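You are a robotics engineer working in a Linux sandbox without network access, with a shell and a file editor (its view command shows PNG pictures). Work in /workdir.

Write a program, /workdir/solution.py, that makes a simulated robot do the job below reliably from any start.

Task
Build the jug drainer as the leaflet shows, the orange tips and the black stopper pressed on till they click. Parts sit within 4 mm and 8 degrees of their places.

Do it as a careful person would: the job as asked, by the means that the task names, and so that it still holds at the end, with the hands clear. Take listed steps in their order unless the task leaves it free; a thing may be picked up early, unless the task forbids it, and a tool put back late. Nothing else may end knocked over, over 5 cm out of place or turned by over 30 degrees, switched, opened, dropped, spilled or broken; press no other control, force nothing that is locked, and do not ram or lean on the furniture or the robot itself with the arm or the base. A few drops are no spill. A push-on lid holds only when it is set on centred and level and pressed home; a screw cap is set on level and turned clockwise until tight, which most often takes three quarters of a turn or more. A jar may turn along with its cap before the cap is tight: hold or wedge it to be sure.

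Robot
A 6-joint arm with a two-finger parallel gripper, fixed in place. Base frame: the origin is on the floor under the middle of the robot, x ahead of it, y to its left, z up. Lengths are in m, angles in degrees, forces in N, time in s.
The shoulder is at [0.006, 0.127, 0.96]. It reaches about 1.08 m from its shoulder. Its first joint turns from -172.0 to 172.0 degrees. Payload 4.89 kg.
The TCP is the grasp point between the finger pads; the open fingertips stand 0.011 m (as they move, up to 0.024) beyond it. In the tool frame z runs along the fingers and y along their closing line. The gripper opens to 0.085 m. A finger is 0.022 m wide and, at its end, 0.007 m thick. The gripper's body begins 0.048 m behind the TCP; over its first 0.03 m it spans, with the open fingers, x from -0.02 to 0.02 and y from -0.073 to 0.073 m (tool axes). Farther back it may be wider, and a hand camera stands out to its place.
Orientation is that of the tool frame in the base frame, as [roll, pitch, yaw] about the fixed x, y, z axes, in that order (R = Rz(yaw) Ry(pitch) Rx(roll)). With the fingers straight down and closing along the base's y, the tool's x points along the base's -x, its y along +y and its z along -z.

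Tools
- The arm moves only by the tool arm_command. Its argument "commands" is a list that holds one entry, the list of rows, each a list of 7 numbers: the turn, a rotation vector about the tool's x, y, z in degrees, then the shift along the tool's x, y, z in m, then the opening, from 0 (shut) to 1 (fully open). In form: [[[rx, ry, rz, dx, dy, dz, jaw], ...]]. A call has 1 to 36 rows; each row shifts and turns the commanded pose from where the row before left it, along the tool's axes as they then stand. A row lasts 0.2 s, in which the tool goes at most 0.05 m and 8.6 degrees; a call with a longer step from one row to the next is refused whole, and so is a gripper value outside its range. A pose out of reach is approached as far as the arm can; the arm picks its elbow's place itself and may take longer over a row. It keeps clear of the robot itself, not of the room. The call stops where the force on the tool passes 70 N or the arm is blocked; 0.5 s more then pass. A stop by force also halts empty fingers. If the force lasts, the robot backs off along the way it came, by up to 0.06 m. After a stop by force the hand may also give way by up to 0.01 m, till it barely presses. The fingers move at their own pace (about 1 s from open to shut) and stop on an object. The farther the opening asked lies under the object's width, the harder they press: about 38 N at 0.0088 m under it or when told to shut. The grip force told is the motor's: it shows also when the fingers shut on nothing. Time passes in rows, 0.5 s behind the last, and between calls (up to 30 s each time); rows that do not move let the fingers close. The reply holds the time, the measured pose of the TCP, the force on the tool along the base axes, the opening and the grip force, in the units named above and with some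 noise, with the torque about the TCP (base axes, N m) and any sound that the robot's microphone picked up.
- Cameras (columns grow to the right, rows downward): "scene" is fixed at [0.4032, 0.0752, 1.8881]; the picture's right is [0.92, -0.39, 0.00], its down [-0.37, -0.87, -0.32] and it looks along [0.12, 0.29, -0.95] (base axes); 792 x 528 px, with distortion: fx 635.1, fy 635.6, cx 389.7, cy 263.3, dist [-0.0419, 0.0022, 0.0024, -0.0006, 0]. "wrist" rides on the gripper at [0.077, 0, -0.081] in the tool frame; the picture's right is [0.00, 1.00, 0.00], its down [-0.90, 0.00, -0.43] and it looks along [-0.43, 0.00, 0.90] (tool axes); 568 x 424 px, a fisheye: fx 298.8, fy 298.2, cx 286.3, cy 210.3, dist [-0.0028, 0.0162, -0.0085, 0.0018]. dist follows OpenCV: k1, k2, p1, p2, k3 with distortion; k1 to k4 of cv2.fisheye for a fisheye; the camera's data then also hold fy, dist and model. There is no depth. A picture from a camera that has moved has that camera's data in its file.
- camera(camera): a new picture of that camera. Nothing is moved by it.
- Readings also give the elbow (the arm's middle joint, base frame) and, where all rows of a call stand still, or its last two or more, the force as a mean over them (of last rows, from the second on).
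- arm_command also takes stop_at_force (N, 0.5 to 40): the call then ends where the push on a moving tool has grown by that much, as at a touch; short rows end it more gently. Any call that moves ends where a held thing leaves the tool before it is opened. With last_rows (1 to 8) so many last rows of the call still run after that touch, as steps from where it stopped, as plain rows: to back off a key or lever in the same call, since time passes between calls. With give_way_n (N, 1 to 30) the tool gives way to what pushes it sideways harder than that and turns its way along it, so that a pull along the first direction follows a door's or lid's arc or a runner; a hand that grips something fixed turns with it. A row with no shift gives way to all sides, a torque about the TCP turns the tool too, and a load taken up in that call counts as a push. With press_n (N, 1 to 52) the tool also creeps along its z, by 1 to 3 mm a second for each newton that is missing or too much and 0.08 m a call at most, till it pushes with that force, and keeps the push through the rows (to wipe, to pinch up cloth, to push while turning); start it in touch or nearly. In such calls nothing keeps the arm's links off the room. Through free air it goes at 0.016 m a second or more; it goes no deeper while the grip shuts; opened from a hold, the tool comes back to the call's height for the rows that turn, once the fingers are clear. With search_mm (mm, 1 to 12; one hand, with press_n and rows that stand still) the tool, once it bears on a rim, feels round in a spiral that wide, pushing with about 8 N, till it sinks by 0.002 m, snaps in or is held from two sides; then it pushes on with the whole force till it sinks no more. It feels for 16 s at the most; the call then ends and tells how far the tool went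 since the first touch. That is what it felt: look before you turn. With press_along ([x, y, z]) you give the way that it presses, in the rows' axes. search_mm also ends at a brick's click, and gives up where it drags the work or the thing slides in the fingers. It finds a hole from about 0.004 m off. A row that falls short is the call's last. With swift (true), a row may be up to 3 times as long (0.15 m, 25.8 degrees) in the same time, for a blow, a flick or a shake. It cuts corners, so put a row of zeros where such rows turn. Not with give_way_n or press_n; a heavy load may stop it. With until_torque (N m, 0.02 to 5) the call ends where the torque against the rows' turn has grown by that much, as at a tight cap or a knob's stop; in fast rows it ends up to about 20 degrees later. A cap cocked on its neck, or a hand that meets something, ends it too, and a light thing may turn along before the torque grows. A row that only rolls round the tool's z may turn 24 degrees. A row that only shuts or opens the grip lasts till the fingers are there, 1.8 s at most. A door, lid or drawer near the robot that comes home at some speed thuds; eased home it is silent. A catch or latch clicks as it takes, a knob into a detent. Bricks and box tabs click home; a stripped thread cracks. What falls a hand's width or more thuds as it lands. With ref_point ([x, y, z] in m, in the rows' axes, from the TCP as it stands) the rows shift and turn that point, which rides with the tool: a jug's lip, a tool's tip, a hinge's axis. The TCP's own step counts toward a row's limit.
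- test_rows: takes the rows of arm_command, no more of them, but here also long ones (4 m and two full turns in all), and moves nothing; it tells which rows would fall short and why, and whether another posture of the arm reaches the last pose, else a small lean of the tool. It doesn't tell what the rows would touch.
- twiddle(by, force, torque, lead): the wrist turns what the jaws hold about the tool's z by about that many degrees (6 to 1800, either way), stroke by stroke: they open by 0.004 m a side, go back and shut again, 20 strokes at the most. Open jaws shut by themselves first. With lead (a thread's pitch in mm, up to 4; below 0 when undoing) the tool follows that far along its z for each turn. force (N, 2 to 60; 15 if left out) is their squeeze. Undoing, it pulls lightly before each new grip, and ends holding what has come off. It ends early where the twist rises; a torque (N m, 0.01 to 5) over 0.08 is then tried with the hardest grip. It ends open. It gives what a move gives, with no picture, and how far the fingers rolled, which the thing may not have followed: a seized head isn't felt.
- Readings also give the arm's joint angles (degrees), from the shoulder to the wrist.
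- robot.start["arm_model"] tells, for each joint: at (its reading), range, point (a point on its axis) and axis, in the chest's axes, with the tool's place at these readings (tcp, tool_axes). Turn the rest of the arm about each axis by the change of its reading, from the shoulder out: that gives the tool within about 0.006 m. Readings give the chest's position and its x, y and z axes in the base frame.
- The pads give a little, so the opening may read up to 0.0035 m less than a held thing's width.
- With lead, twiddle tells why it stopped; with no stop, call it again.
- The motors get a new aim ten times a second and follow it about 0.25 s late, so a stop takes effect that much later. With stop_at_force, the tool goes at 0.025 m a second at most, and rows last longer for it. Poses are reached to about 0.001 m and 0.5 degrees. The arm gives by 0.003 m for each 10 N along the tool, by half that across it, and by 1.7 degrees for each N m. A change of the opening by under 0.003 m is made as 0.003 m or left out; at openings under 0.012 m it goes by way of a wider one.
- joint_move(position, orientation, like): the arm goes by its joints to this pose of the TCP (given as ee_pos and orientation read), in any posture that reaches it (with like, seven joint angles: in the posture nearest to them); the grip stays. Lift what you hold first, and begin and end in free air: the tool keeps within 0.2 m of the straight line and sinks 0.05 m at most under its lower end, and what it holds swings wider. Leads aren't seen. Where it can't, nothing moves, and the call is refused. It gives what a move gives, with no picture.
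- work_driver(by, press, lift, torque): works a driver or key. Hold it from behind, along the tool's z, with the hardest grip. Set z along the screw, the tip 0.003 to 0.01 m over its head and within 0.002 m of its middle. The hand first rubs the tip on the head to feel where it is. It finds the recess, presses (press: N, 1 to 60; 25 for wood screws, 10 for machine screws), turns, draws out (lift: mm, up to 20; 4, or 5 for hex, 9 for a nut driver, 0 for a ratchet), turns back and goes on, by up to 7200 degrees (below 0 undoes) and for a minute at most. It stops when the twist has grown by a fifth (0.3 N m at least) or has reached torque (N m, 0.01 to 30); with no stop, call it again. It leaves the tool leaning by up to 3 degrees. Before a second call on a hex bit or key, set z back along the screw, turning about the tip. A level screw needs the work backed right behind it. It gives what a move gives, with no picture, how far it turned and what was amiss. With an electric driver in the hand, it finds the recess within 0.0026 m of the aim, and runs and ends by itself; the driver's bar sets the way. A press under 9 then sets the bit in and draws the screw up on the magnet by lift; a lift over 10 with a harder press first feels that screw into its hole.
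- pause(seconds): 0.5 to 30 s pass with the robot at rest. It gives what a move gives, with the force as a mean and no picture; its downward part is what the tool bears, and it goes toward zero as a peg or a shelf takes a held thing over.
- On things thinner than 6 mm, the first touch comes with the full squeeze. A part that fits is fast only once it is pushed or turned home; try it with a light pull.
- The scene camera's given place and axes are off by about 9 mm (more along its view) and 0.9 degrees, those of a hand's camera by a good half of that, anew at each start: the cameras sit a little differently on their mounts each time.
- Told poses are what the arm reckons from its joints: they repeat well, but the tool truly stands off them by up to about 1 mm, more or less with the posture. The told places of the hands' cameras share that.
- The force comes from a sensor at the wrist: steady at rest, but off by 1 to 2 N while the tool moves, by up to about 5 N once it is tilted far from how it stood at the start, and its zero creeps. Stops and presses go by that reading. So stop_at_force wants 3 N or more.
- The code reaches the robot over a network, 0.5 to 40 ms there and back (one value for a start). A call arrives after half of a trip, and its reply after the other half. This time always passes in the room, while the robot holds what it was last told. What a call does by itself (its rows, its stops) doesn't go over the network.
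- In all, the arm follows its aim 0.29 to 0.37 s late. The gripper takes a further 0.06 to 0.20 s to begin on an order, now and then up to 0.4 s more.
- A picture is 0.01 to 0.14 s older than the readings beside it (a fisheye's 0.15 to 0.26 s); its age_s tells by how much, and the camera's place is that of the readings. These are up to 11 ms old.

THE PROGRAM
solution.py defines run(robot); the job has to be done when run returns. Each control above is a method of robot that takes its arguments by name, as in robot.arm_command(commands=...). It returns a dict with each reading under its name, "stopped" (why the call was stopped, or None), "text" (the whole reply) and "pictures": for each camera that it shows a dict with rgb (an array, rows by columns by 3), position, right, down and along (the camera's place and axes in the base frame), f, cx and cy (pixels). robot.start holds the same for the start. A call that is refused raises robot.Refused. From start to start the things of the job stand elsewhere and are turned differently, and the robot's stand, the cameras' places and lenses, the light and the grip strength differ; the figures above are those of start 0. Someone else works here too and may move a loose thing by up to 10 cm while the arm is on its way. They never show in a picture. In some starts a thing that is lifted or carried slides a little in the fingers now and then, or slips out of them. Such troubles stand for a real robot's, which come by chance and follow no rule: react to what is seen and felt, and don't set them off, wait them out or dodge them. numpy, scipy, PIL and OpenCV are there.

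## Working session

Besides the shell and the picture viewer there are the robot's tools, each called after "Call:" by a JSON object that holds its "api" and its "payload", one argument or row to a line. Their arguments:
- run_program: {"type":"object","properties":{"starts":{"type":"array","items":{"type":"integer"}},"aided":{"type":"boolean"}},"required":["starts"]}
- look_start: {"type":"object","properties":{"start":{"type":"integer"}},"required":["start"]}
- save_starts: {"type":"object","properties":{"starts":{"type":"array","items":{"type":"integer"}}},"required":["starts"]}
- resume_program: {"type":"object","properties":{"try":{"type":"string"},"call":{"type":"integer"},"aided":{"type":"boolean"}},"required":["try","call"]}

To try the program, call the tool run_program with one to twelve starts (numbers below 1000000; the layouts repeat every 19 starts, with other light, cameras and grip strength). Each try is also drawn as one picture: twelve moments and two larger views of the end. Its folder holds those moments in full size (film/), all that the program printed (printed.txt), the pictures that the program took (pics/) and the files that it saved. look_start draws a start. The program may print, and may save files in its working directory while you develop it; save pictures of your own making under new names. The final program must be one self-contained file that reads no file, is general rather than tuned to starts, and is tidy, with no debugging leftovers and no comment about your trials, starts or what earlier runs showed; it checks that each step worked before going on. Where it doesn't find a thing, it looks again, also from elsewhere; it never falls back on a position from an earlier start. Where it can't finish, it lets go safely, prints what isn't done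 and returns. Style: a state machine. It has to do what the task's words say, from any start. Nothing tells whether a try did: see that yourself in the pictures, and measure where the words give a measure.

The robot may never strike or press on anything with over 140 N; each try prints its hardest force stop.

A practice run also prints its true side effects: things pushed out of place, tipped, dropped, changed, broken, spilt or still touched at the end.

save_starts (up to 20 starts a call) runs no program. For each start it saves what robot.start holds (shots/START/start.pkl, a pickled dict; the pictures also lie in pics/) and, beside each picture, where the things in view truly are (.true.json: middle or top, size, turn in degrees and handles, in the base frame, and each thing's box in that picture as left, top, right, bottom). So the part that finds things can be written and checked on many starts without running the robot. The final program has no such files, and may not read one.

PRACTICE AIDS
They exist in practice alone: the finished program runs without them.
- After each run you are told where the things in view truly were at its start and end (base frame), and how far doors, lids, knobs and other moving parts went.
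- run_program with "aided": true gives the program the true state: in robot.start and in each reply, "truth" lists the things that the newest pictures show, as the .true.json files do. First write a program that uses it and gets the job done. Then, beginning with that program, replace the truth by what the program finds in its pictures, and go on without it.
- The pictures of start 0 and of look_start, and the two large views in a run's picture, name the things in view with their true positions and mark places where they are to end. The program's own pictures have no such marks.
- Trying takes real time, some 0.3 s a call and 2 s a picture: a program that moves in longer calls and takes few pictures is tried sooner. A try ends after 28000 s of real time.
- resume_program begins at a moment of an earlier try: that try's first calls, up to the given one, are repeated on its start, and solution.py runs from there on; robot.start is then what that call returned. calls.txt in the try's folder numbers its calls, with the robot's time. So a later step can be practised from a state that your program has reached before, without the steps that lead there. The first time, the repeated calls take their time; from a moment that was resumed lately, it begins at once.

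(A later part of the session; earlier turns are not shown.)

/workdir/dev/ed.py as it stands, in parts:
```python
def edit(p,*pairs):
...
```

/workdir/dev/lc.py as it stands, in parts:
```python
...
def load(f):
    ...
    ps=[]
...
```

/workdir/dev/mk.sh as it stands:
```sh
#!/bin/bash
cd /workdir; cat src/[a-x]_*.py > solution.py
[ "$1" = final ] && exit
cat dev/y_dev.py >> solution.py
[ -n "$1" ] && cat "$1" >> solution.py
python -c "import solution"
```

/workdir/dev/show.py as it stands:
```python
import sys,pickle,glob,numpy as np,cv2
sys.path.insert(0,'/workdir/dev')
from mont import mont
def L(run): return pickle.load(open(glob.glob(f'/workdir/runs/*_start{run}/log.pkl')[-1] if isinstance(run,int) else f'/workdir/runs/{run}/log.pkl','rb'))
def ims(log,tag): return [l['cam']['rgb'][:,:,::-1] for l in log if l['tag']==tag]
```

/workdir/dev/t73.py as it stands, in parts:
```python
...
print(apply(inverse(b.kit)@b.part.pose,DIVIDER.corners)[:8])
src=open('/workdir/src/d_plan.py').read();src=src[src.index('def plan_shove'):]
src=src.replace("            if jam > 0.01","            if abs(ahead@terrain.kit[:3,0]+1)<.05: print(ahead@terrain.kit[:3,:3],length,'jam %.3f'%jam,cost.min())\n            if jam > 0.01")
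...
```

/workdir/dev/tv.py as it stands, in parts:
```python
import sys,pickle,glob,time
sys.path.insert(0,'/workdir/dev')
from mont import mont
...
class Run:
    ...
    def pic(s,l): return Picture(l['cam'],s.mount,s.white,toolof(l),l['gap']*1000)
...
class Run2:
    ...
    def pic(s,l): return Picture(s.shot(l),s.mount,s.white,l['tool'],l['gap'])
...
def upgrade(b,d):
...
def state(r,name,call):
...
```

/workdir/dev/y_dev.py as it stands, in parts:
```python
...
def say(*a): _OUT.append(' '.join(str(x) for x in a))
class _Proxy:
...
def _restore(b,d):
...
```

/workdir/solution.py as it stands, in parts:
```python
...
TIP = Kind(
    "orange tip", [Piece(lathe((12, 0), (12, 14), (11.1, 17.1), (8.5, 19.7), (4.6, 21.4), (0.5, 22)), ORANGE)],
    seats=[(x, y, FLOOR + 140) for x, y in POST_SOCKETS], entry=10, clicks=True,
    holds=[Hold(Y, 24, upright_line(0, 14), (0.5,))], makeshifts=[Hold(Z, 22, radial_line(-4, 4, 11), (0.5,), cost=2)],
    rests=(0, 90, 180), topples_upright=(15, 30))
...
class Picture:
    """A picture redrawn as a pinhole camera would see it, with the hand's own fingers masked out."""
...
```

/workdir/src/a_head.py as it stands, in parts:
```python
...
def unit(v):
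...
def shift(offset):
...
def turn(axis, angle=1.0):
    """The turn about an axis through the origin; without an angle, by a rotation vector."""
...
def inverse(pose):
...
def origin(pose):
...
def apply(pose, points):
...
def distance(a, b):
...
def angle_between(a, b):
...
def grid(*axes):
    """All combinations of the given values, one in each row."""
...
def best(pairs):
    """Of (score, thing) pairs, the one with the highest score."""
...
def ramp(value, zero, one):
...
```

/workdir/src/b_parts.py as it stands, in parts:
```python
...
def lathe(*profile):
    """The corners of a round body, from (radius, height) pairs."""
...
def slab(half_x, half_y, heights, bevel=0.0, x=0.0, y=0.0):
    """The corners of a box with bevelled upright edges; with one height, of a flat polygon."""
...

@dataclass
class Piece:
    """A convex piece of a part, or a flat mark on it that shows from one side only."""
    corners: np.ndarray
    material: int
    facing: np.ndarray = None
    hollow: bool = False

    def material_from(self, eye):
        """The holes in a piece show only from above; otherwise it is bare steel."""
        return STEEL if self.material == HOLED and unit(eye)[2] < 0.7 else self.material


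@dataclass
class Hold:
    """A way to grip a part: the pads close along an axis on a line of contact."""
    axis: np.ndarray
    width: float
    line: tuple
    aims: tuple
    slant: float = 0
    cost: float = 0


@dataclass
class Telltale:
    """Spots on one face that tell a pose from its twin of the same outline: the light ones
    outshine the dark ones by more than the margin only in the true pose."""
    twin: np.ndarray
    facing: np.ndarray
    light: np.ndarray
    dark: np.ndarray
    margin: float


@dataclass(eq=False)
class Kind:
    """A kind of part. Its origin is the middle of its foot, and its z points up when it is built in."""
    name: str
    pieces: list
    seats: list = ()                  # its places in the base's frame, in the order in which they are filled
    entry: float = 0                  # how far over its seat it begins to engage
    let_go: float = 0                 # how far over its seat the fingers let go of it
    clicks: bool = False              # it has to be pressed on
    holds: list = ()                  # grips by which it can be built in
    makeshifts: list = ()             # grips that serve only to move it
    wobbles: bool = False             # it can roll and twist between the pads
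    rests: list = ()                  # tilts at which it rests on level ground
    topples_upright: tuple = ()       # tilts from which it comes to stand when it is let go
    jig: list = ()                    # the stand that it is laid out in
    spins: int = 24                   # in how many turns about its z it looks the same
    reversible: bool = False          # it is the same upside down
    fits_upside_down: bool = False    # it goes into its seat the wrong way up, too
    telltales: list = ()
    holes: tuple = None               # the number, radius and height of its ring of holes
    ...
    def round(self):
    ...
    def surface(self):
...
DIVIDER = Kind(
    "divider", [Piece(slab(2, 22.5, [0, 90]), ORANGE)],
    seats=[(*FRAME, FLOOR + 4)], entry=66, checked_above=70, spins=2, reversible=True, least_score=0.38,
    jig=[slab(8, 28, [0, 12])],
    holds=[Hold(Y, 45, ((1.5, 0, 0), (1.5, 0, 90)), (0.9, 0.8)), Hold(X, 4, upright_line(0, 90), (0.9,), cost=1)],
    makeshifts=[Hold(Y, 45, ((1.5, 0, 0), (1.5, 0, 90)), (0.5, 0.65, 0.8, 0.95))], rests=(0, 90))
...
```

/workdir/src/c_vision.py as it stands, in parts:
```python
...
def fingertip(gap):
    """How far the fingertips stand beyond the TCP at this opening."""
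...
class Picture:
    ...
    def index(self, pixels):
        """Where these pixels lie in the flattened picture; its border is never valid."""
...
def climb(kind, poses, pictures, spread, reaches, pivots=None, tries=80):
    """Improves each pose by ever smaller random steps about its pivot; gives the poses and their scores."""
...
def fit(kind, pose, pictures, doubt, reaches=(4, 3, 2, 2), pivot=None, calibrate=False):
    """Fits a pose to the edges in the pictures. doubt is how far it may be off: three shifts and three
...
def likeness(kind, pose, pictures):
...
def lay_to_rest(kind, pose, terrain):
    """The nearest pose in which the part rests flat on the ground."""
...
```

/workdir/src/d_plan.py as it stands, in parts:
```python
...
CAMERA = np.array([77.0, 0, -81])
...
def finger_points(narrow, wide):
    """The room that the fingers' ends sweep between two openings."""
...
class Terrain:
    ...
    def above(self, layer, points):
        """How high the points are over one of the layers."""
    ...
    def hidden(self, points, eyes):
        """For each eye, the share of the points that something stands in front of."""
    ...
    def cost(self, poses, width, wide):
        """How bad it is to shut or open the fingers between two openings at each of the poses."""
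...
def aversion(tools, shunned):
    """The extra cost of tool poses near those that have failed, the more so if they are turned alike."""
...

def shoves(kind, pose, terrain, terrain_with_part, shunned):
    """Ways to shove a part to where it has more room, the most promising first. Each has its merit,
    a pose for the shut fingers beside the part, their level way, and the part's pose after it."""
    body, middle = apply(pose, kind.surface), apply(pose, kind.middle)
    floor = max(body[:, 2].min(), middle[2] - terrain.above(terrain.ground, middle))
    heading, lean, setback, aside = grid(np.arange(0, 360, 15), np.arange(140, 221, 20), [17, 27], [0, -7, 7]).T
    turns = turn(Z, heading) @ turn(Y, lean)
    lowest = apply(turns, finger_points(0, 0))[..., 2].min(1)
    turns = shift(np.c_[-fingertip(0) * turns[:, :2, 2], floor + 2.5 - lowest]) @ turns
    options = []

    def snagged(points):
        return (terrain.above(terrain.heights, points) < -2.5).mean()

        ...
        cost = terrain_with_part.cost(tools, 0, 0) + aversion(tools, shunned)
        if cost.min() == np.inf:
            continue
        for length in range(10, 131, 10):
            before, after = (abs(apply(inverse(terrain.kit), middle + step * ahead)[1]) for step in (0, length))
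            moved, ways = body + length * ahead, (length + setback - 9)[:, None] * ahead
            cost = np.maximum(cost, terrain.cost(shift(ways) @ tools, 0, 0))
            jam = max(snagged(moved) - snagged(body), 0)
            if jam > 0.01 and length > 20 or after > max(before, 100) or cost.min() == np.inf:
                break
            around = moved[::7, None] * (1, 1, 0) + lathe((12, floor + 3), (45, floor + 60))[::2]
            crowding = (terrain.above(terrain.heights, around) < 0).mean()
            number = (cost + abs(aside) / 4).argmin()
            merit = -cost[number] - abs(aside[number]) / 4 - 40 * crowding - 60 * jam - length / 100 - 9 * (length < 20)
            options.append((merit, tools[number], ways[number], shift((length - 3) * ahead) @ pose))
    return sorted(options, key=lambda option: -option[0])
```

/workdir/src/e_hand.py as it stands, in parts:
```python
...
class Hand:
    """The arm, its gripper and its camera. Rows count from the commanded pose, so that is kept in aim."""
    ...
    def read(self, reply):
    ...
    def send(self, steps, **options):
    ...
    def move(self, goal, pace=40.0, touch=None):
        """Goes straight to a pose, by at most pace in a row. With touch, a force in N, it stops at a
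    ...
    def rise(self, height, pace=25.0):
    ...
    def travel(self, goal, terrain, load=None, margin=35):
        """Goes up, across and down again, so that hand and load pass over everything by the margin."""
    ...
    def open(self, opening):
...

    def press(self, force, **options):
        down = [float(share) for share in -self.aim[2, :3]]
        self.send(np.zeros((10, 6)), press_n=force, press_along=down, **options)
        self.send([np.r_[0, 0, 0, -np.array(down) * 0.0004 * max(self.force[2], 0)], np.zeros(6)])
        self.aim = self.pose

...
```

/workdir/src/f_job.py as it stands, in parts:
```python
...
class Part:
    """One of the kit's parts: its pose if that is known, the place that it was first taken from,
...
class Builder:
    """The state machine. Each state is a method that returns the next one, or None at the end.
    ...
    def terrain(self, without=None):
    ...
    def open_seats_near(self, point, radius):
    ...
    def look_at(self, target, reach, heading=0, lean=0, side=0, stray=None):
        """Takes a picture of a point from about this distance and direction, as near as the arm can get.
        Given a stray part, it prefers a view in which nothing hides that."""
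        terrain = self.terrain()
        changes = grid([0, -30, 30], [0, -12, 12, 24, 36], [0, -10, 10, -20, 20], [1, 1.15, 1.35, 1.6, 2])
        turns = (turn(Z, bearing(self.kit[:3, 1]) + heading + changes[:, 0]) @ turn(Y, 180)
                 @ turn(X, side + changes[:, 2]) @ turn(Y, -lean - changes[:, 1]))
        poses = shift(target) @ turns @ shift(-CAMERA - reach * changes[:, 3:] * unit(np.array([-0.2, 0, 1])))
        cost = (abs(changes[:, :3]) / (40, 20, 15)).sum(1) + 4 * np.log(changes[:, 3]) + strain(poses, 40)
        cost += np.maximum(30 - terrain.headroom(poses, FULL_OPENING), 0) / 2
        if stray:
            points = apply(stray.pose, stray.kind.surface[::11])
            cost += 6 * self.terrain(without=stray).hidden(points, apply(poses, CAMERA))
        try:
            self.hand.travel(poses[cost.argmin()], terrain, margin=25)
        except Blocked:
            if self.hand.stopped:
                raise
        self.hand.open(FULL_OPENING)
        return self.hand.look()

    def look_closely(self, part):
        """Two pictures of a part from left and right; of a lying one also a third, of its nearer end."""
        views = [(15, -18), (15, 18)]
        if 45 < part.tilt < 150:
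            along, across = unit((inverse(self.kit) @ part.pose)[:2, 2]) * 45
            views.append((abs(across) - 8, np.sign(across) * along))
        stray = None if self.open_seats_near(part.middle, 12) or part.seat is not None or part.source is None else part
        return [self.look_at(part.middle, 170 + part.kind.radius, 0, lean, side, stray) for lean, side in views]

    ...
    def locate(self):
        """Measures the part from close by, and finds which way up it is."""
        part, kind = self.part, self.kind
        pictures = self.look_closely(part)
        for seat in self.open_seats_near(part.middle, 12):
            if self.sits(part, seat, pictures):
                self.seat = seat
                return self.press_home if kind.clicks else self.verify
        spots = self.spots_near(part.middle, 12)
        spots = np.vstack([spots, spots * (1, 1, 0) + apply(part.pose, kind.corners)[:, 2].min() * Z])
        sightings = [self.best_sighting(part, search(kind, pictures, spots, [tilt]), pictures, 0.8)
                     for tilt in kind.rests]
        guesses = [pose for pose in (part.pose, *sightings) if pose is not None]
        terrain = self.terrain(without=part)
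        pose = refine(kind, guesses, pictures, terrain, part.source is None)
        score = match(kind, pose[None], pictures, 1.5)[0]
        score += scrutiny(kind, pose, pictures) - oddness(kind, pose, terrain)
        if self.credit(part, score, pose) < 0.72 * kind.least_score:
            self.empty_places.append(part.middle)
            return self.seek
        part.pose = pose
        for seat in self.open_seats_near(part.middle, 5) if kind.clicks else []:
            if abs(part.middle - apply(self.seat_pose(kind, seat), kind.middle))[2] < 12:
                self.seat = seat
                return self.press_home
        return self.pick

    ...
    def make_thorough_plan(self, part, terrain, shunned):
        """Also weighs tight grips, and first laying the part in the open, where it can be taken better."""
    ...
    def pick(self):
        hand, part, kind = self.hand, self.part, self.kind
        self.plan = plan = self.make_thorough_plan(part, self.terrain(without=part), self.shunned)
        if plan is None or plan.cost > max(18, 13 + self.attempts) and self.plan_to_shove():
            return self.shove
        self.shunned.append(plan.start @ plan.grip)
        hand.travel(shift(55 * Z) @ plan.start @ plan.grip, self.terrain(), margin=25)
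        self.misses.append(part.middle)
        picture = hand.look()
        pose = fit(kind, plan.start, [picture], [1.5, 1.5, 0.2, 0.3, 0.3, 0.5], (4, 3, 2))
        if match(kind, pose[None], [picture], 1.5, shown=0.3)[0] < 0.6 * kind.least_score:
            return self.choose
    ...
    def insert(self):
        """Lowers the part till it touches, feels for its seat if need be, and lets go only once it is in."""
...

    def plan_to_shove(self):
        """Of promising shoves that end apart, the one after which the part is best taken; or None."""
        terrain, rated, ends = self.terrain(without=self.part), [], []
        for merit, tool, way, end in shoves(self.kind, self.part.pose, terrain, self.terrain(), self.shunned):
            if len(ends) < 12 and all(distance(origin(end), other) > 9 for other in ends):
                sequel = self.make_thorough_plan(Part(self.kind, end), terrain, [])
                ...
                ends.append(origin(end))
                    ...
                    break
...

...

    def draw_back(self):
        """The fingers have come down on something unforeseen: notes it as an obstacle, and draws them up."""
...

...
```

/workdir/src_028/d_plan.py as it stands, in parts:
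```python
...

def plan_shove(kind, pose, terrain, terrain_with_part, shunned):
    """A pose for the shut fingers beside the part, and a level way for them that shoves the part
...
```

```bash
cd /workdir; export OMP_NUM_THREADS=1 OPENBLAS_NUM_THREADS=1; cat > /tmp/e4.py <<'E'
import sys; sys.path.insert(0,'/workdir/dev')
from ed import edit
edit('src/f_job.py',
("    def look_closely(self, part):","    def look_closely(self, part, stray=None):"),
("""        stray = None if self.open_seats_near(part.middle, 12) or part.seat is not None or part.source is None else part
""",""),
("""        pictures = self.look_closely(part)
        for seat in self.open_seats_near(part.middle, 12):
""","""        seats = self.open_seats_near(part.middle, 12)
        pictures = self.look_closely(part, stray=None if seats or part.source is None else part)
        for seat in seats:
"""))
E
python3 /tmp/e4.py; cat > dev/t74.py <<'E'
exec(open('/workdir/dev/tv.py').read())
for name in sys.argv[1:]:
    r=Run2(name);last=None
    for l in [l for l in r.log if l['tag']=='state' and l['name']=='locate']:
        b=Builder.__new__(Builder);b.hand=Hand.__new__(Hand);upgrade(b,l['snap']);p=b.part
        if p.source is None or b.open_seats_near(p.middle,12): continue
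        if last is not None and distance(last,p.middle)<12: continue
        last=p.middle
        h=b.hand;h.travel=lambda g,*a,**k:setattr(h,'aim',g);h.open=lambda o:0;h.look=lambda:h.aim
        out=[]
        for s in (None,p):
            E=np.array([apply(T,CAMERA) for T in b.look_closely(p,s)]);pts=apply(p.pose,p.kind.surface[::11])
            out.append((b.terrain(without=p).hidden(pts,E),max(angle_between(a-p.middle,c-p.middle) for a in E for c in E),distance(E,p.middle).max()))
        if out[0][0].max()>0.05: print(name,l['call'],p.kind.name,apply(inverse(b.kit),p.middle).round(),*['%s %.0f %.0f |'%o for o in out])
E
python3 dev/t74.py 029_start102 027_start92 & python3 dev/t74.py 027_start89 027_start90 027_start91 025_start78; wait
```

```text
029_start102 336 orange tip [-129.   76.   32.] [0.38 0.24 0.49] 43 186 | [0.38 0.24 0.49] 43 186 |
029_start102 381 orange tip [-107.   88.   32.] [0.   0.32 0.  ] 36 214 | [0.   0.05 0.  ] 35 214 |
029_start102 428 orange tip [-90.  78.  32.] [0.   0.78 0.16] 42 251 | [0.   0.   0.03] 37 251 |
029_start102 453 orange tip [-100.   85.   32.] [0.   0.86 1.  ] 56 251 | [0.   0.08 0.  ] 25 298 |
029_start102 839 divider [79.  4. 23.] [0.27 0.35 0.05] 62 253 | [0.05 0.22 0.05] 49 253 |
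029_start102 862 divider [62.  4. 22.] [0.41 0.24 0.41] 49 220 | [0.14 0.24 0.05] 62 297 |
029_start102 907 divider [45. 11. 24.] [0.32 0.22 0.14] 62 297 | [0.32 0.22 0.05] 45 253 |
027_start92 331 orange tip [-35.  37.  30.] [0.24 0.05] 18 214 | [0. 0.] 8 214 |
027_start92 419 post [219. -74.   7.] [0.49 0.   0.08] 32 245 | [0. 0. 0.] 18 245 |
027_start92 443 post [218.  -6.  11.] [0.89 0.05 0.16] 32 245 | [0.14 0.05 0.08] 18 245 |
027_start92 457 post [84. 71. 74.] [0.43 0.22 0.92] 47 245 | [0.3  0.22 0.22] 32 245 |
027_start92 499 post [219. -74.  10.] [0.49 0.   0.03] 32 245 | [0.   0.   0.03] 26 245 |
027_start92 604 orange tip [30. 83. 31.] [0.   0.73 0.  ] 56 186 | [0. 0. 0.] 47 186 |
027_start92 652 orange tip [ 7. 87. 32.] [0.14 0.95 0.  ] 47 186 | [0.14 0.08 0.  ] 59 214 |
027_start92 1019 drain disc [182. -50.  10.] [0.19 0.19 0.14] 44 197 | [0.19 0.19 0.03] 59 227 |
027_start89 95 post [ 45. -13.  26.] [0.   0.05 0.  ] 59 245 | [0.   0.05 0.  ] 59 245 |
025_start78 411 hoop [-60. -61.  27.] [0.03 0.   0.51] 57 258 | [0.03 0.   0.03] 42 258 |
025_start78 433 hoop [-59. -78.  25.] [0.  0.  0.3] 57 258 | [0.   0.   0.03] 43 258 |
025_start78 486 hoop [-60. -97.  19.] [0.   0.03 0.05] 57 258 | [0.   0.03 0.05] 57 258 |
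```

```bash
cd /workdir; export OMP_NUM_THREADS=1 OPENBLAS_NUM_THREADS=1; python3 - <<'E'
import sys; sys.path.insert(0,'/workdir/dev')
from ed import edit
edit('src/f_job.py',("cost += 6 * self.terrain(without=stray).hidden(points, apply(poses, CAMERA))","cost += 4 * ramp(self.terrain(without=stray).hidden(points, apply(poses, CAMERA)), 0.15, 0.8)"))
E
cat > dev/t75.py <<'E'
exec(open('/workdir/dev/tv.py').read())
for name in sys.argv[1:]:
    r=Run2(name);last=None
    for l in [l for l in r.log if l['tag']=='state' and l['name']=='shove']:
        b=Builder.__new__(Builder);b.hand=Hand.__new__(Hand);upgrade(b,l['snap']);p=b.part
        if last is not None and distance(last,p.middle)<30: continue
        last=p.middle;b.shunned=[]
        if p.kind is DIVIDER: p.pose=lay_to_rest(DIVIDER,p.pose,b.terrain(without=p))
        pl=b.make_thorough_plan(p,b.terrain(without=p),[])
        t=time.time();s=b.plan_to_shove();t=time.time()-t
        o=''
        if s:
            p.pose=shift(s[1]-12*unit(s[1]))@p.pose;q=b.make_thorough_plan(p,b.terrain(without=p),[]);o=(s[1]@b.kit[:3,:3]).round(),q and round(q.cost,1)
        print(name,l['call'],p.kind.name,apply(inverse(b.kit),last).round(),pl and round(pl.cost,1),'->',o,'%.0f s'%t,flush=True)
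E
grep -l "^SHOVE" runs/02*/o.txt | cut -d/ -f2 | tr '\n' ' '; (timeout 280 python3 dev/t75.py 029_start102 027_start92 025_start78 &  timeout 280 python3 dev/t75.py 023_start66 024_start68 $(grep -l "^SHOVE" runs/026*/o.txt runs/027_start{89,90,91}/o.txt | cut -d/ -f2); wait)
```

```text
020_start47 020_start49 020_start50 020_start51 023_start66 024_start68 024_start73 025_start78 026_start84 026_start85 026_start86 026_start87 027_start92 029_start102 023_start66 194 collar [-148.   13.   25.] 21.1 -> (array([-27.,   7.,   0.]), np.float64(1.6)) 2 s
024_start68 345 orange tip [-98. -11.  31.] 18.4 -> (array([56., 15.,  0.]), np.float64(0.6)) 2 s
026_start84 609 divider [76. 19. 22.] None -> (array([ 14., -24.,   0.]), None) 10 s
029_start102 343 orange tip [-130.   75.   32.] None -> (array([-68.,   0.,   0.]), np.float64(9.9)) 21 s
026_start85 309 orange tip [-27.  24.  36.] 26.2 -> (array([-34.,  34.,   0.]), np.float64(8.8)) 3 s
026_start86 644 divider [570.  -0.   2.] 6.6 -> (array([ 7., 27.,  0.]), np.float64(6.6)) 6 s
026_start86 720 divider [578.  31.   2.] 6.6 -> (array([19., 33.,  0.]), np.float64(6.6)) 5 s
026_start86 891 divider [613.  14.   2.] 6.4 -> (array([ 7., 27.,  0.]), np.float64(6.4)) 4 s
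029_start102 437 orange tip [-84.  81.  32.] 18.9 -> (array([ 20., -75.,   0.]), np.float64(12.8)) 22 s
026_start87 189 collar [-43.  35.  25.] 20.4 -> (array([-24.,  14.,   0.]), np.float64(6.0)) 3 s
029_start102 847 divider [78.  4. 22.] None -> (array([-28.,   0.,   0.]), None) 10 s
027_start92 338 orange tip [-35.  37.  30.] 24.6 -> (array([-10.,  37.,   0.]), np.float64(6.4)) 1 s
027_start92 638 orange tip [22. 83. 32.] 19.7 -> (array([78., -0.,  0.]), np.float64(18.4)) 8 s
025_start78 418 hoop [-59. -62.  25.] 18.5 -> (array([ -0., -28.,   0.]), np.float64(10.0)) 16 s
```

```bash
cd /workdir; export OMP_NUM_THREADS=1 OPENBLAS_NUM_THREADS=1; cat > dev/t76.py <<'E'
exec(open('/workdir/dev/tv.py').read())
src=open('/workdir/src/d_plan.py').read();src=src[src.index('def shoves'):]
src=src.replace("            if jam > 0.01","            if abs(ahead@terrain.kit[:3,0]-1)<.05: print(ahead@terrain.kit[:3,:3],length,'jam %.3f'%jam,cost.min())\n            if jam > 0.01")
exec(src)
for name,c in (('029_start102',847),('026_start84',609)):
    r=Run2(name);b=state(r,'shove',c);b.shunned=[];t=b.terrain(without=b.part)
    P=lay_to_rest(DIVIDER,b.part.pose,t);b.part.pose=P
    print(apply(inverse(b.kit)@b.part.pose,DIVIDER.corners)[:4])
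    shoves(DIVIDER,P,t,b.terrain(),[])
    for x in range(10,70,10):
        b.part.pose=shift(x*b.kit[:3,0])@P
        p=b.make_thorough_plan(b.part,t,b.shunned);print(x,p and (p.cost,origin(p.grip),p.width))
E
python3 dev/t76.py
```

```text
[[ 31.23 -13.68  24.  ]
 [120.76 -22.79  24.  ]
 [ 35.78  31.09  24.  ]
 [125.32  21.98  24.  ]]
[ 1. -0.  0.] 10 jam 0.000 inf
[0.97 0.26 0.  ] 10 jam 0.018 6.106978334924847
[0.97 0.26 0.  ] 20 jam 0.000 inf
10 None
20 None
30 None
40 (np.float64(7.551687333638824), array([23.28,  0.  , 93.78]), 45)
50 (np.float64(8.58943308704468), array([23.56,  0.  , 88.93]), 45)
60 None
[[ 25.69  24.9   24.  ]
 [100.82 -24.65  24.  ]
 [ 50.46  62.46  24.  ]
 [125.6   12.92  24.  ]]
[0.97 0.26 0.  ] 10 jam 0.000 inf
10 None
20 None
30 (np.float64(8.954291987501788), array([22.22,  0.  , 92.72]), 45)
40 (np.float64(7.153680019639385), array([23.56,  0.  , 88.93]), 45)
50 None
60 (np.float64(8.853055304391162), array([23.28,  0.  , 93.78]), 45)
```

```bash
cd /workdir; export OMP_NUM_THREADS=1 OPENBLAS_NUM_THREADS=1; sed -i 's/np.arange(140, 221, 20), \[17, 27\]/np.arange(140, 221, 10), [17, 27]/' src/d_plan.py; sed -i 's/range(10,70,10)/[]/' dev/t76.py; time python3 dev/t76.py
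```

```text
[[ 31.23 -13.68  24.  ]
 [120.76 -22.79  24.  ]
 [ 35.78  31.09  24.  ]
 [125.32  21.98  24.  ]]
[ 1. -0.  0.] 10 jam 0.000 inf
[0.97 0.26 0.  ] 10 jam 0.018 5.206832479866295
[0.97 0.26 0.  ] 20 jam 0.000 inf
[[ 25.69  24.9   24.  ]
 [100.82 -24.65  24.  ]
 [ 50.46  62.46  24.  ]
 [125.6   12.92  24.  ]]
[0.97 0.26 0.  ] 10 jam 0.000 inf
real	0m4.670s
user	0m4.388s
sys	0m0.309s
```

```bash
cd /workdir; export OMP_NUM_THREADS=1 OPENBLAS_NUM_THREADS=1; cat > /tmp/e5.py <<'E'
import sys; sys.path.insert(0,'/workdir/dev')
from ed import edit
s=open('/workdir/src/d_plan.py').read()
s=s[:s.index('def shoves(')]+'''@dataclass
class Shove:
    """A pose for the shut fingers, their level way from there, and how much of it they go before
    they meet the part. Without such slack they rest on the part and drag it."""
    merit: float
    tool: np.ndarray
    way: np.ndarray
    slack: float

    def moved(self, pose, gone):
        """The part's pose once the fingers have gone so far."""
        return shift(max(gone - self.slack, 0) * unit(self.way)) @ pose


def shoves(kind, pose, terrain, terrain_with_part, shunned):
    """Ways to shove a part to where it has more room, the most promising first."""
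    body, middle = apply(pose, kind.surface), apply(pose, kind.middle)
    floor = max(body[:, 2].min(), middle[2] - terrain.above(terrain.ground, middle))
    drag = kind.thin and np.ptp(body[:, 2]) < 12
    heading, lean, setback, aside = grid(np.arange(0, 360, 15), np.arange(140, 221, 20), [17, 27], [0, -7, 7]).T
    turns = turn(Z, heading) @ turn(Y, lean)
    lowest = apply(turns, finger_points(0, 0))[..., 2].min(1)
    height = body[:, 2].max() + 1 if drag else floor + 2.5
    turns = shift(np.c_[-fingertip(0) * turns[:, :2, 2], height - lowest]) @ turns
    slack = (setback - 6) * (not drag)
    options = []

    def snagged(points):
        return (terrain.above(terrain.heights, points) < -2.5).mean()

    for ahead in (terrain.kit @ turn(Z, np.arange(0, 360, 15)))[:, :3, 0]:
        span = ((body - middle) @ ahead)[abs((body - middle) @ np.cross(Z, ahead)) < 12]
        edge = middle * (1, 1, 0) + (span.max(initial=0) + 10 if drag else span.min(initial=0)) * ahead
        tools = shift(edge - setback[:, None] * ahead + aside[:, None] * np.cross(Z, ahead)) @ turns
        cost = terrain_with_part.cost(tools, 0, 0) + aversion(tools, shunned) + abs(aside) / 4
        if cost.min() == np.inf:
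            continue
        for length in range(10, 131, 10):
            before, after = (abs(apply(inverse(terrain.kit), middle + step * ahead)[1]) for step in (0, length))
            moved, ways = body + length * ahead, (length + slack)[:, None] * ahead
            cost = np.maximum(cost, terrain.cost(shift(ways) @ tools, 0, 0) + abs(aside) / 4)
            jam = max(snagged(moved) - snagged(body), 0)
            if jam > 0.01 + 0.06 * drag and length > 20 or after > max(before, 100) or cost.min() == np.inf:
                break
            around = moved[::7, None] * (1, 1, 0) + lathe((12, floor + 3), (45, floor + 60))[::2]
            crowding = (terrain.above(terrain.heights, around) < 0).mean()
            number = cost.argmin()
            merit = -cost[number] - 40 * crowding - 60 * jam - length / 100 - 9 * (length < 20)
            options.append(Shove(merit, tools[number], ways[number], slack[number]))
    return sorted(options, key=lambda option: -option.merit)

'''
open('/workdir/src/d_plan.py','w').write(s)
edit('src/b_parts.py',
("""    wobbles: bool = False ""","""    thin: bool = False                # lying flat, it is too low to be shoved from behind
    wobbles: bool = False """),
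("    jig=[slab(8, 28, [0, 12])],\n","    jig=[slab(8, 28, [0, 12])], thin=True,\n"))
edit('src/f_job.py',
(("    def plan_to_shove(self):","    def draw_back"),
'''    def plan_shove(self):
        """Of promising shoves that end apart, the one after which the part is best taken; or None."""
        part, terrain, rated, ends = self.part, self.terrain(without=self.part), [], []
        for option in shoves(part.kind, part.pose, terrain, self.terrain(), self.shunned):
            moved = Part(part.kind, option.moved(part.pose, distance(option.way, 0)))
            if len(ends) < 12 and all(distance(moved.middle, end) > 9 for end in ends):
                sequel = self.make_thorough_plan(moved, terrain, [])
                rated.append((option.merit - (min(sequel.cost, 25) if sequel else 35), option))
                ends.append(moved.middle)
                if sequel and sequel.cost < 9:
                    break
        return best(rated)[1]

    def shove(self):
        """Shoves or drags a part that the fingers cannot get round to where they can."""
        hand, part, plan = self.hand, self.part, self.plan_shove()
        if plan is None:
            self.attempts += 2
            self.empty_places.append(part.middle)
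            return self.seek
        self.shunned.append(plan.tool)
        hand.open(0)
        hand.travel(shift(30 * Z) @ plan.tool, self.terrain(), margin=25)
        if hand.move(shift((-5 if plan.slack else -10) * Z) @ plan.tool, 3, touch=4):
            if origin(hand.pose)[2] > origin(plan.tool)[2] + 10:
                return self.draw_back
            hand.rise(1 if plan.slack else -1.5)
        start = origin(hand.aim)
        hand.move(shift(plan.way) @ hand.aim, 5, touch=6)
        part.source = part.middle if part.source is None else part.source
        part.pose = plan.moved(part.pose, distance(origin(hand.aim), start))
        hand.move(shift(50 * Z - 0.4 * plan.slack * unit(plan.way)) @ hand.aim, 15)
        return self.inspect

'''),
("and self.plan_to_shove():","and self.plan_shove():"))
E
python3 /tmp/e5.py; python3 - <<'E'
s=open('/workdir/dev/t75.py').read()
s=s.replace('plan_to_shove','plan_shove').replace("p.pose=shift(s[1]-12*unit(s[1]))@p.pose","p.pose=s.moved(p.pose,distance(s.way,0))").replace("(s[1]@b.kit[:3,:3]).round()","(s.way@b.kit[:3,:3]).round(),s.slack,apply(inverse(b.kit),origin(s.tool)).round()").replace("if p.kind is DIVIDER:","if p.kind is DIVIDER and 'F' in os.environ:")
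open('/workdir/dev/t75.py','w').write(s)
E
(timeout 280 python3 dev/t75.py 029_start102 027_start92 &  F=1 timeout 280 python3 dev/t75.py 026_start84 026_start85 026_start87 023_start66 029_start102; wait)
```

```text
029_start102 343 orange tip [-130.   75.   32.] None -> (array([-71.,   0.,   0.]), np.float64(11.0), array([-93.,  97.,  48.]), np.float64(9.9)) 20 s
026_start84 609 divider [76. 19. 22.] None -> (array([ 26., -15.,   0.]), np.float64(0.0), array([124.,  -5.,  50.]), np.float64(10.0)) 23 s
026_start85 309 orange tip [-27.  24.  36.] 26.2 -> (array([-29.,  29.,   0.]), np.float64(11.0), array([ -7., -17.,  48.]), np.float64(7.0)) 5 s
026_start87 189 collar [-43.  35.  25.] 20.4 -> (array([-27.,  15.,   0.]), np.float64(11.0), array([-5., -2., 48.]), np.float64(5.6)) 4 s
023_start66 194 collar [-148.   13.   25.] 21.1 -> (array([ 36., -21.,   0.]), np.float64(21.0), array([-190.,   25.,   48.]), np.float64(4.6)) 2 s
029_start102 437 orange tip [-84.  81.  32.] 18.9 -> (array([ 41., -70.,   0.]), np.float64(11.0), array([-105.,  118.,   48.]), np.float64(12.4)) 27 s
029_start102 847 divider [78.  4. 22.] None -> (array([120.,  -0.,   0.]), np.float64(0.0), array([133.,   4.,  54.]), np.float64(5.0)) 2 s
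027_start92 338 orange tip [-35.  37.  30.] 24.6 -> (array([-20.,  36.,   0.]), np.float64(11.0), array([-22.,  -6.,  48.]), np.float64(7.7)) 2 s
027_start92 638 orange tip [22. 83. 32.] 19.7 -> (array([71., -0.,  0.]), np.float64(21.0), array([-1., 87., 48.]), np.float64(6.9)) 6 s
029_start102 343 orange tip [-130.   75.   32.] None -> (array([-71.,   0.,   0.]), np.float64(11.0), array([-93.,  97.,  48.]), np.float64(9.9)) 23 s
029_start102 437 orange tip [-84.  81.  32.] 18.9 -> (array([ 41., -70.,   0.]), np.float64(11.0), array([-105.,  118.,   48.]), np.float64(12.4)) 25 s
029_start102 847 divider [78.  4. 22.] None -> (array([120.,  -0.,   0.]), np.float64(0.0), array([133.,   0.,  50.]), np.float64(5.5)) 2 s
```

```bash
cd /workdir; export OMP_NUM_THREADS=1 OPENBLAS_NUM_THREADS=1; sed -i 's/jam > 0.01 + 0.06 \* drag and/jam > 0.01 + 0.02 * drag and/' src/d_plan.py; sed -i "s/        if last is not None and distance(last,p.middle)<30: continue/        if last is not None and distance(last,p.middle)<float(os.environ.get('D',30)) or 'K' in os.environ and p.kind is not DIVIDER: continue/" dev/t75.py; (K=1 D=8 timeout 280 python3 dev/t75.py 029_start102 026_start84 &  K=1 D=8 F=1 timeout 280 python3 dev/t75.py 026_start84 029_start102; wait); grep -n "" runs/029_start102/calls.txt | sed -n '836,848p'; grep -E "^(LOCATE|CHOOSE|SEEK) call 83" runs/029_start102/o.txt; cat dev/h_survey.py | head -20
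```

```text
029_start102 847 divider [78.  4. 22.] None -> (array([126., -34.,   0.]), np.float64(0.0), array([133.,  -6.,  54.]), np.float64(5.0)) 2 s
026_start84 609 divider [76. 19. 22.] None -> (array([ 26., -15.,   0.]), np.float64(0.0), array([124.,  -5.,  50.]), np.float64(10.0)) 23 s
026_start84 659 divider [68. 24. 23.] None -> (array([ 35., -20.,   0.]), np.float64(0.0), array([117.,   1.,  50.]), np.float64(9.0)) 2 s
029_start102 893 divider [70.  5. 24.] None -> (array([50., -0.,  0.]), np.float64(0.0), array([124.,   1.,  55.]), np.float64(19.3)) 25 s
029_start102 847 divider [78.  4. 22.] None -> (array([40.,  0.,  0.]), np.float64(0.0), array([133.,   0.,  50.]), np.float64(7.6)) 6 s
029_start102 893 divider [70.  5. 24.] None -> (array([50., -0.,  0.]), np.float64(0.0), array([124.,   1.,  50.]), np.float64(7.1)) 7 s
029_start102 982 divider [61.  6. 23.] None -> (array([60., -0.,  0.]), np.float64(0.0), array([116.,  -5.,  55.]), np.float64(20.2)) 23 s
029_start102 982 divider [61.  6. 23.] None -> (array([60., -0.,  0.]), np.float64(0.0), array([116.,  -5.,  50.]), np.float64(7.1)) 11 s
026_start84 609 divider [76. 19. 22.] None -> (array([ 26., -15.,   0.]), np.float64(0.0), array([124.,  -5.,  52.]), np.float64(9.3)) 5 s
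026_start84 659 divider [68. 24. 23.] None -> (array([ 35., -20.,   0.]), np.float64(0.0), array([117.,   1.,  55.]), None) 23 s
836:836 1615.3 s arm_command
837:837 1615.4 s camera
838:838 1617.3 s arm_command
839:839 1617.4 s camera
840:840 1622.1 s arm_command
841:841 1622.1 s camera
842:842 1624.7 s arm_command
843:843 1624.8 s camera
844:844 1626.3 s arm_command
845:845 1630.1 s arm_command
846:846 1632.2 s arm_command
847:847 1632.2 s camera
848:848 1640.8 s arm_command
SEEK call 831 t=1606 divider 0
CHOOSE call 839 t=1617 divider 0
LOCATE call 839 t=1617 divider 0
def _HOOK(b,name,nxt):
    if name=='survey':
        _ST[0]='close'
        for p in b.parts:
            if p.kind in(STOPPER,DISC,HOLDER,DIVIDER) or p is [q for q in b.parts if q.kind is p.kind][0]:
                b.kind=p.kind;b.part=p;b.look_closely(p)
        return None
    return nxt
```

```bash
cd /workdir; export OMP_NUM_THREADS=1 OPENBLAS_NUM_THREADS=1; cat > dev/t77.py <<'E'
exec(open('/workdir/dev/tv.py').read())
for name,cs in (('029_start102',(839,862,885,907,953,1019)),('026_start84',(600,650))):
  r=Run2(name);S=[l for l in r.log if l['tag']=='state']
  for c in cs:
    s,n=[(s,n) for s,n in zip(S,S[1:]) if s['call']>=c and s['name']=='locate'][0]
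    P=[r.pic(l) for l in r.log if l['tag']=='locate' and s['call']<l['call']<=n['call']]
    b=state(r,n['name'],n['call']);k=DIVIDER;t=b.terrain(without=b.part);free=b.part.pose;sway=np.degrees(2/k.radius)
    resting,_=climb(k,lay_to_rest(k,free,t)[None],P,[2,2,0,0,0,sway],[2,1.5,1.2])
    r1=fit(k,resting[0],P,[2,2,0.05,sway,sway,sway],(3,2,2));r2=fit(k,resting[0],P,[2,2,0.05,.01,.01,sway],(3,2,2))
    print(name,c,[(round(likeness(k,T,P),2),round((t.above(t.heights,apply(T,k.surface))<-3).mean(),3),apply(inverse(b.kit)@T,k.corners)[:4,2].round(1)) for T in (free,r1,r2)])
E
python3 dev/t77.py
```

```text
029_start102 839 [(np.float64(1.06), np.float64(0.105), array([17.4, 18.2, 22.8, 23.6])), (np.float64(1.04), np.float64(0.122), array([25.8, 27. , 21. , 22.2])), (np.float64(0.79), np.float64(0.11), array([24., 24., 24., 24.]))]
029_start102 862 [(np.float64(0.97), np.float64(0.1), array([22.6, 22.7, 28.4, 28.4])), (np.float64(0.87), np.float64(0.115), array([24. , 22.3, 25.7, 24.1])), (np.float64(0.81), np.float64(0.125), array([24., 24., 24., 24.]))]
029_start102 885 [(np.float64(0.94), np.float64(0.092), array([18.5, 18.8, 24.5, 24.8])), (np.float64(0.83), np.float64(0.108), array([25., 25., 23., 23.])), (np.float64(0.8), np.float64(0.125), array([24., 24., 24., 24.]))]
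029_start102 907 [(np.float64(1.03), np.float64(0.088), array([17.8, 18.4, 23.9, 24.5])), (np.float64(0.96), np.float64(0.098), array([25.3, 26.1, 21.9, 22.6])), (np.float64(0.83), np.float64(0.115), array([24., 24., 24., 24.]))]
029_start102 953 [(np.float64(1.02), np.float64(0.115), array([18.3, 19.3, 24.7, 25.7])), (np.float64(0.96), np.float64(0.12), array([24.4, 25.8, 22.2, 23.6])), (np.float64(0.87), np.float64(0.122), array([24., 24., 24., 24.]))]
029_start102 1019 [(np.float64(0.95), np.float64(0.17), array([18.3, 18.7, 24.8, 25.2])), (np.float64(0.89), np.float64(0.185), array([24. , 26.1, 21.9, 24. ])), (np.float64(0.85), np.float64(0.182), array([24., 24., 24., 24.]))]
026_start84 600 [(np.float64(1.23), np.float64(0.078), array([27.2, 28.5, 21.4, 22.7])), (np.float64(1.21), np.float64(0.105), array([25.2, 27.3, 20.7, 22.8])), (np.float64(0.93), np.float64(0.075), array([24., 24., 24., 24.]))]
026_start84 650 [(np.float64(1.15), np.float64(0.132), array([17.1, 19.1, 22.5, 24.4])), (np.float64(1.13), np.float64(0.192), array([25.3, 27.4, 20.6, 22.7])), (np.float64(0.86), np.float64(0.118), array([24., 24., 24., 24.]))]
```

```bash
cd /workdir; export OMP_NUM_THREADS=1 OPENBLAS_NUM_THREADS=1; python3 - <<'E'
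import sys; sys.path.insert(0,'/workdir/dev')
from ed import edit
edit('src/d_plan.py',("""    slack = (setback - 6) * (not drag)
""","""    slack = (setback - 6) * (not drag)
    if drag:
        body[:, 2] = floor + 1
"""),("jam > 0.01 + 0.02 * drag and","jam > 0.01 + 0.04 * drag and"))
E
K=1 D=8 timeout 200 python3 dev/t75.py 029_start102 & K=1 D=8 timeout 200 python3 dev/t75.py 026_start84; wait
cat > dev/h_resume.py <<'E'

def run(robot):
    r=_Proxy(robot);r.start=dict(robot.start);b=_B[0]=Builder.__new__(Builder);b.robot=r;b.hand=Hand.__new__(Hand);b.hand.robot=r
    log=_pk.load(open('/workdir/runs/029_start102/log.pkl','rb'))
    l=[l for l in log if l['tag']=='state' and l['name']=='locate' and l['call']>=839][0];r.n=l['call']
    _restore(b,l['snap']);r.last=dict(clock=0)
    def pic(l):
        c=dict(l['cam']);c['rgb']=cv2.imdecode(c['png'],1);return Picture(c,l['mount'],l['white'],l['tool'],l['gap'])
    b.first_pictures=[pic(l) for l in log if l['tag']=='survey'][:10];del log
    b.jigs=b.jigs[:10]
    b.parts.append(Part(TIP,b.base@shift((-100,80,20)),source=origin(b.base)));b.parts[-1].pose=shift(apply(b.kit,(-103,81,32)))@turn(Y,90)@shift(-TIP.middle)
    _os=Builder.open_steps;Builder.open_steps=lambda b:sorted(_os(b),key=lambda s:s[0] is TIP)
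    Builder.find_base=lambda b:b.locate
    try: b.run()
    except Exception: say(_tb.format_exc());print(_tb.format_exc()[-600:])
    finally:
        _pk.dump(_LOG,open('log.pkl','wb'));open('o.txt','w').write('\n'.join(_OUT))
E
dev/mk.sh dev/h_resume.py; python3 - <<'E'
import sys,os
os.chdir('/tmp');exec(open('/workdir/solution.py').read())
class R:
    Refused=KeyError;start={}
    def arm_command(s,**k): raise SystemError('ok')
run(R())
E
```

```text
026_start84 609 divider [76. 19. 22.] None -> (array([ 26., -15.,   0.]), np.float64(0.0), array([124.,  -5.,  52.]), np.float64(9.3)) 5 s
029_start102 847 divider [78.  4. 22.] None -> (array([40.,  0.,  0.]), np.float64(0.0), array([133.,   4.,  54.]), np.float64(21.2)) 26 s
026_start84 659 divider [68. 24. 23.] None -> (array([ 35., -20.,   0.]), np.float64(0.0), array([117.,   1.,  55.]), None) 24 s
029_start102 893 divider [70.  5. 24.] None -> (array([50., -0.,  0.]), np.float64(0.0), array([124.,   1.,  55.]), np.float64(19.3)) 23 s
029_start102 982 divider [61.  6. 23.] None -> (array([60., -0.,  0.]), np.float64(0.0), array([116.,  -5.,  55.]), np.float64(20.2)) 26 s
Traceback (most recent call last):
  File "<string>", line 1915, in run
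  File "<string>", line 1251, in run
  File "<string>", line 1870, in g
  File "<string>", line 1455, in locate
  File "<string>", line 1346, in look_closely
  File "<string>", line 1333, in look_at
  File "<string>", line 1159, in travel
  File "<string>", line 1885, in _m
  File "<string>", line 1137, in move
  File "<string>", line 1113, in send
  File "<string>", line 1837, in g
  File "<stdin>", line 5, in arm_command
SystemError: ok
```

```bash
cd /workdir; sed -i "s/    Builder.find_base=lambda b:b.locate/    Builder.find_base=lambda b:b.locate;Builder.MOST_ATTEMPTS=7/" dev/h_resume.py; dev/mk.sh dev/h_resume.py; tail -8 solution.py; cp -r src src_030
```

```text
    b.jigs=b.jigs[:10]
    b.parts.append(Part(TIP,b.base@shift((-100,80,20)),source=origin(b.base)));b.parts[-1].pose=shift(apply(b.kit,(-103,81,32)))@turn(Y,90)@shift(-TIP.middle)
    _os=Builder.open_steps;Builder.open_steps=lambda b:sorted(_os(b),key=lambda s:s[0] is TIP)
    Builder.find_base=lambda b:b.locate;Builder.MOST_ATTEMPTS=7
    try: b.run()
    except Exception: say(_tb.format_exc());print(_tb.format_exc()[-600:])
    finally:
        _pk.dump(_LOG,open('log.pkl','wb'));open('o.txt','w').write('\n'.join(_OUT))
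```

Call:
{"api": "resume_program", "payload": {
  "try": "029_start102",
  "call": 839,
  "aided": true
}}

```text
start 102: the program ran to its end; ended at 2020 s after 137 calls; force stops 0; side effects: none; picture: runs/030_start102/film.png
truly, at the start (base frame, m): jug drainer base middle [0.397, 0.456, 0.732], turned -45.0 degrees; jug post middle [0.125, 0.803, 0.794], turned -132.0 degrees; splash collar middle [0.078, 0.751, 0.724], turned -132.0 degrees; lid hoop middle [0.594, 0.156, 0.764], turned 135.0 degrees; jug post middle [0.189, 0.745, 0.794], turned -132.0 degrees; splash collar middle [0.142, 0.693, 0.724], turned -132.0 degrees; lid hoop middle [0.552, 0.198, 0.764], turned 135.0 degrees; jug post middle [0.253, 0.688, 0.794], turned -132.0 degrees; splash collar middle [0.206, 0.636, 0.724], turned -132.0 degrees; lid hoop middle [0.509, 0.241, 0.764], turned 135.0 degrees; drain disc middle [0.751, 0.06, 0.723], turned 88.0 degrees; spoon holder middle [0.592, 0.307, 0.754], turned 45.0 degrees; holder divider middle [0.657, 0.243, 0.764], turned 135.0 degrees; post tip middle [0.029, 0.696, 0.73], turned -132.0 degrees; post tip middle [0.093, 0.638, 0.73], turned -132.0 degrees; post tip middle [0.157, 0.581, 0.73], turned -132.0 degrees
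truly, at the end (base frame, m): jug drainer base middle [0.397, 0.456, 0.732], turned -45.0 degrees; jug post middle [0.345, 0.57, 0.805], turned -135.0 degrees; splash collar middle [0.345, 0.569, 0.759], turned -142.0 degrees; lid hoop middle [0.301, 0.474, 0.775], turned 135.0 degrees; jug post middle [0.428, 0.487, 0.805], turned -141.0 degrees; splash collar middle [0.429, 0.487, 0.759], turned -144.0 degrees; lid hoop middle [0.273, 0.503, 0.775], turned 135.0 degrees; jug post middle [0.512, 0.404, 0.805], turned -165.0 degrees; splash collar middle [0.512, 0.404, 0.759], turned -145.0 degrees; lid hoop middle [0.248, 0.528, 0.776], turned 135.0 degrees; drain disc middle [0.35, 0.426, 0.743], turned 116.0 degrees; spoon holder middle [0.413, 0.364, 0.765], turned 135.0 degrees; holder divider middle [0.452, 0.406, 0.732], turned -28.0 degrees; post tip middle [0.38, 0.583, 0.742], turned 50.0 degrees; post tip middle [0.428, 0.487, 0.881], turned -138.0 degrees; post tip middle [0.512, 0.404, 0.881], turned -143.0 degrees
Not done: divider 1, orange tip 3
```

```bash
cd /workdir; dev/mk.sh final; cut -c1-200 runs/030_start102/o.txt | sed -E "s/stopped in row ([0-9]+): the force on the tool changed.*got/TOUCH \1/" | head -90; python3 dev/t54.py 030_start102 839 860 880 2>&1 | tail -3
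```

```text
LOCATE call 839 t=0 divider 0
   [77.8  3.4 22. ] tilt 88 ERR [-0.4 -1.   0.6] true tilt 90 seat None
   cpu 5
PICK call 847 t=1632 divider 0
SHOVE call 847 t=1632 divider 0
   > 851 {'stop_at_force': 4} {'stopped': "TOUCH 14"} [0.5,
   > 853 {'stop_at_force': 6} {'stopped': "TOUCH 3"} [1.3, 
   cpu 7
INSPECT call 854 t=1662 divider 0
   lag [-0.2  1.2 -1.3] 25.0
   lag [-0.7  0.9 -2. ] 40.0
   lag [-0.7  0.9 -2. ] 40.0
   lag [ 0.1  1.4 -0.8] 40.0
   cpu 5
CHOOSE call 862 t=1677 divider 0
LOCATE call 862 t=1677 divider 0
   lag [-0.1  0.7 -1.2] 40.0
   lag [-0.6  1.1 -1. ] 40.0
   lag [-0.4  1.1 -1.1] 40
   lag [ 0.3  1.8 -0.9] 40
   lag [-0.4  1.4 -0.9] 22
   [77.7  4.1 22.5] tilt 90 ERR [ 0.1 -0.4  1.1] true tilt 90 seat None
   cpu 4
PICK call 870 t=1694 divider 0
SHOVE call 870 t=1694 divider 0
   lag [-0.3  0.9 -1.1] 22
   > 874 {'stop_at_force': 4} {'stopped': "TOUCH 14"} [1.1,
   cpu 28
INSPECT call 877 t=1742 divider 0
   lag [-0.6  0.8 -1.4] 40.0
   lag [-0.7  0.2 -1.5] 40.0
   lag [-1.1  0.8 -0.5] 40.0
CHOOSE call 885 t=1758 divider 0
LOCATE call 885 t=1758 divider 0
   lag [-0.5  1.1 -1.2] 40.0
   [75.9  3.9 22. ] tilt 88 ERR [-0.4 -0.3  0.6] true tilt 90 seat None
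   cpu 4
PICK call 893 t=1773 divider 0
SHOVE call 893 t=1773 divider 0
   lag [-1.1  1.  -0.6] 40
   > 899 {'stop_at_force': 4} {'stopped': "TOUCH 14"} [1.3,
   lag [-0.1  0.7  1.2] 25.0
   > 901 {'stop_at_force': 6} {'stopped': "TOUCH 4"} [1.4, 
   lag [-0.6  0.9 -1.1] 15
   cpu 11
INSPECT call 902 t=1814 divider 0
   lag [ 0.3  0.1 -1.6] 25.0
   lag [ 0.3  0.2 -1.7] 40.0
CHOOSE call 910 t=1828 divider 0
LOCATE call 910 t=1828 divider 0
   lag [-0.8  0.4 -1.6] 40.0
   lag [-0.6  0.  -1.7] 40
   lag [ 0.   0.  -2.2] 40
   lag [-0.1  0.1 -2.4] 22
   [75.1  4.8 22.8] tilt 90 ERR [ 0.7 -0.   1.4] true tilt 90 seat None
   cpu 4
PICK call 918 t=1843 divider 0
SHOVE call 918 t=1843 divider 0
   lag [-0.2 -0.5 -2.1] 40
   lag [-0.5 -0.2 -1.9] 22
   > 922 {'stop_at_force': 4} {'stopped': "TOUCH 14"} [0.9,
   cpu 27
INSPECT call 925 t=1890 divider 0
   lag [-0.2 -1.1 -0.8] 40.0
CHOOSE call 933 t=1905 divider 0
LOCATE call 933 t=1905 divider 0
   [104.9   4.8  22.8] tilt 90 ERR [ 21.8 -22.1   1.4] true tilt 90 seat None
   cpu 4
SEEK call 941 t=1919 divider 0
   [75.1  5.1 22.4] tilt 90 ERR [ 0.9 -0.9  1. ] true tilt 90 seat None
CHOOSE call 950 t=1935 divider 0
LOCATE call 950 t=1935 divider 0
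   [74.8  4.7 22.7] tilt 90 ERR [ 0.4 -0.9  1.3] true tilt 90 seat None
   cpu 5
PICK call 958 t=1951 divider 0
SHOVE call 958 t=1951 divider 0
   > 964 {'stop_at_force': 4} {'stopped': "TOUCH 14"} [1.0,
   > 966 {'stop_at_force': 6} {'stopped': "TOUCH 11"} [-0.6
   cpu 29
INSPECT call 967 t=2003 divider 0
CHOOSE call 975 t=2016 divider 0
GIVE_UP call 975 t=2016 divider 0
  File "<string>", line 63, in _i
  File "<string>", line 32, in __init__
IndexError: list index out of range
```

```bash
cd /workdir; export OMP_NUM_THREADS=1 OPENBLAS_NUM_THREADS=1; python3 - <<'E'
import sys; sys.path.insert(0,'/workdir/dev')
from ed import edit
edit('src/e_hand.py',
("""    def press(self, force, **options):
        down = [float(share) for share in -self.aim[2, :3]]
        self.send(np.zeros((10, 6)), press_n=force, press_along=down, **options)
""","""    def press(self, force, way=0 * Z, **options):
        \"\"\"Presses straight down, and eases off again. Given a level way, it wipes along that meanwhile.\"\"\"
        down = [float(share) for share in -self.aim[2, :3]]
        wipe = [np.r_[0, 0, 0, way @ self.aim[:3, :3] / 26000]] * (26 if way.any() else 0)
        self.send([*np.zeros((10, 6)), *wipe], press_n=force, press_along=down, **options)
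"""))
edit('src/f_job.py',
("""            hand.rise(1 if plan.slack else -1.5)
        start = origin(hand.aim)
        hand.move(shift(plan.way) @ hand.aim, 5, touch=6)
""","""            hand.rise(1 if plan.slack else 0)
        start = origin(hand.aim)
        if plan.slack:
            hand.move(shift(plan.way) @ hand.aim, 5, touch=6)
        else:
            hand.press(5, plan.way)
"""))
E
sed -i "s/MOST_ATTEMPTS=7/MOST_ATTEMPTS=4/" dev/h_resume.py; dev/mk.sh dev/h_resume.py; python3 -c "import ast;ast.parse(open('solution.py').read())"
```

```text
(no output)
```

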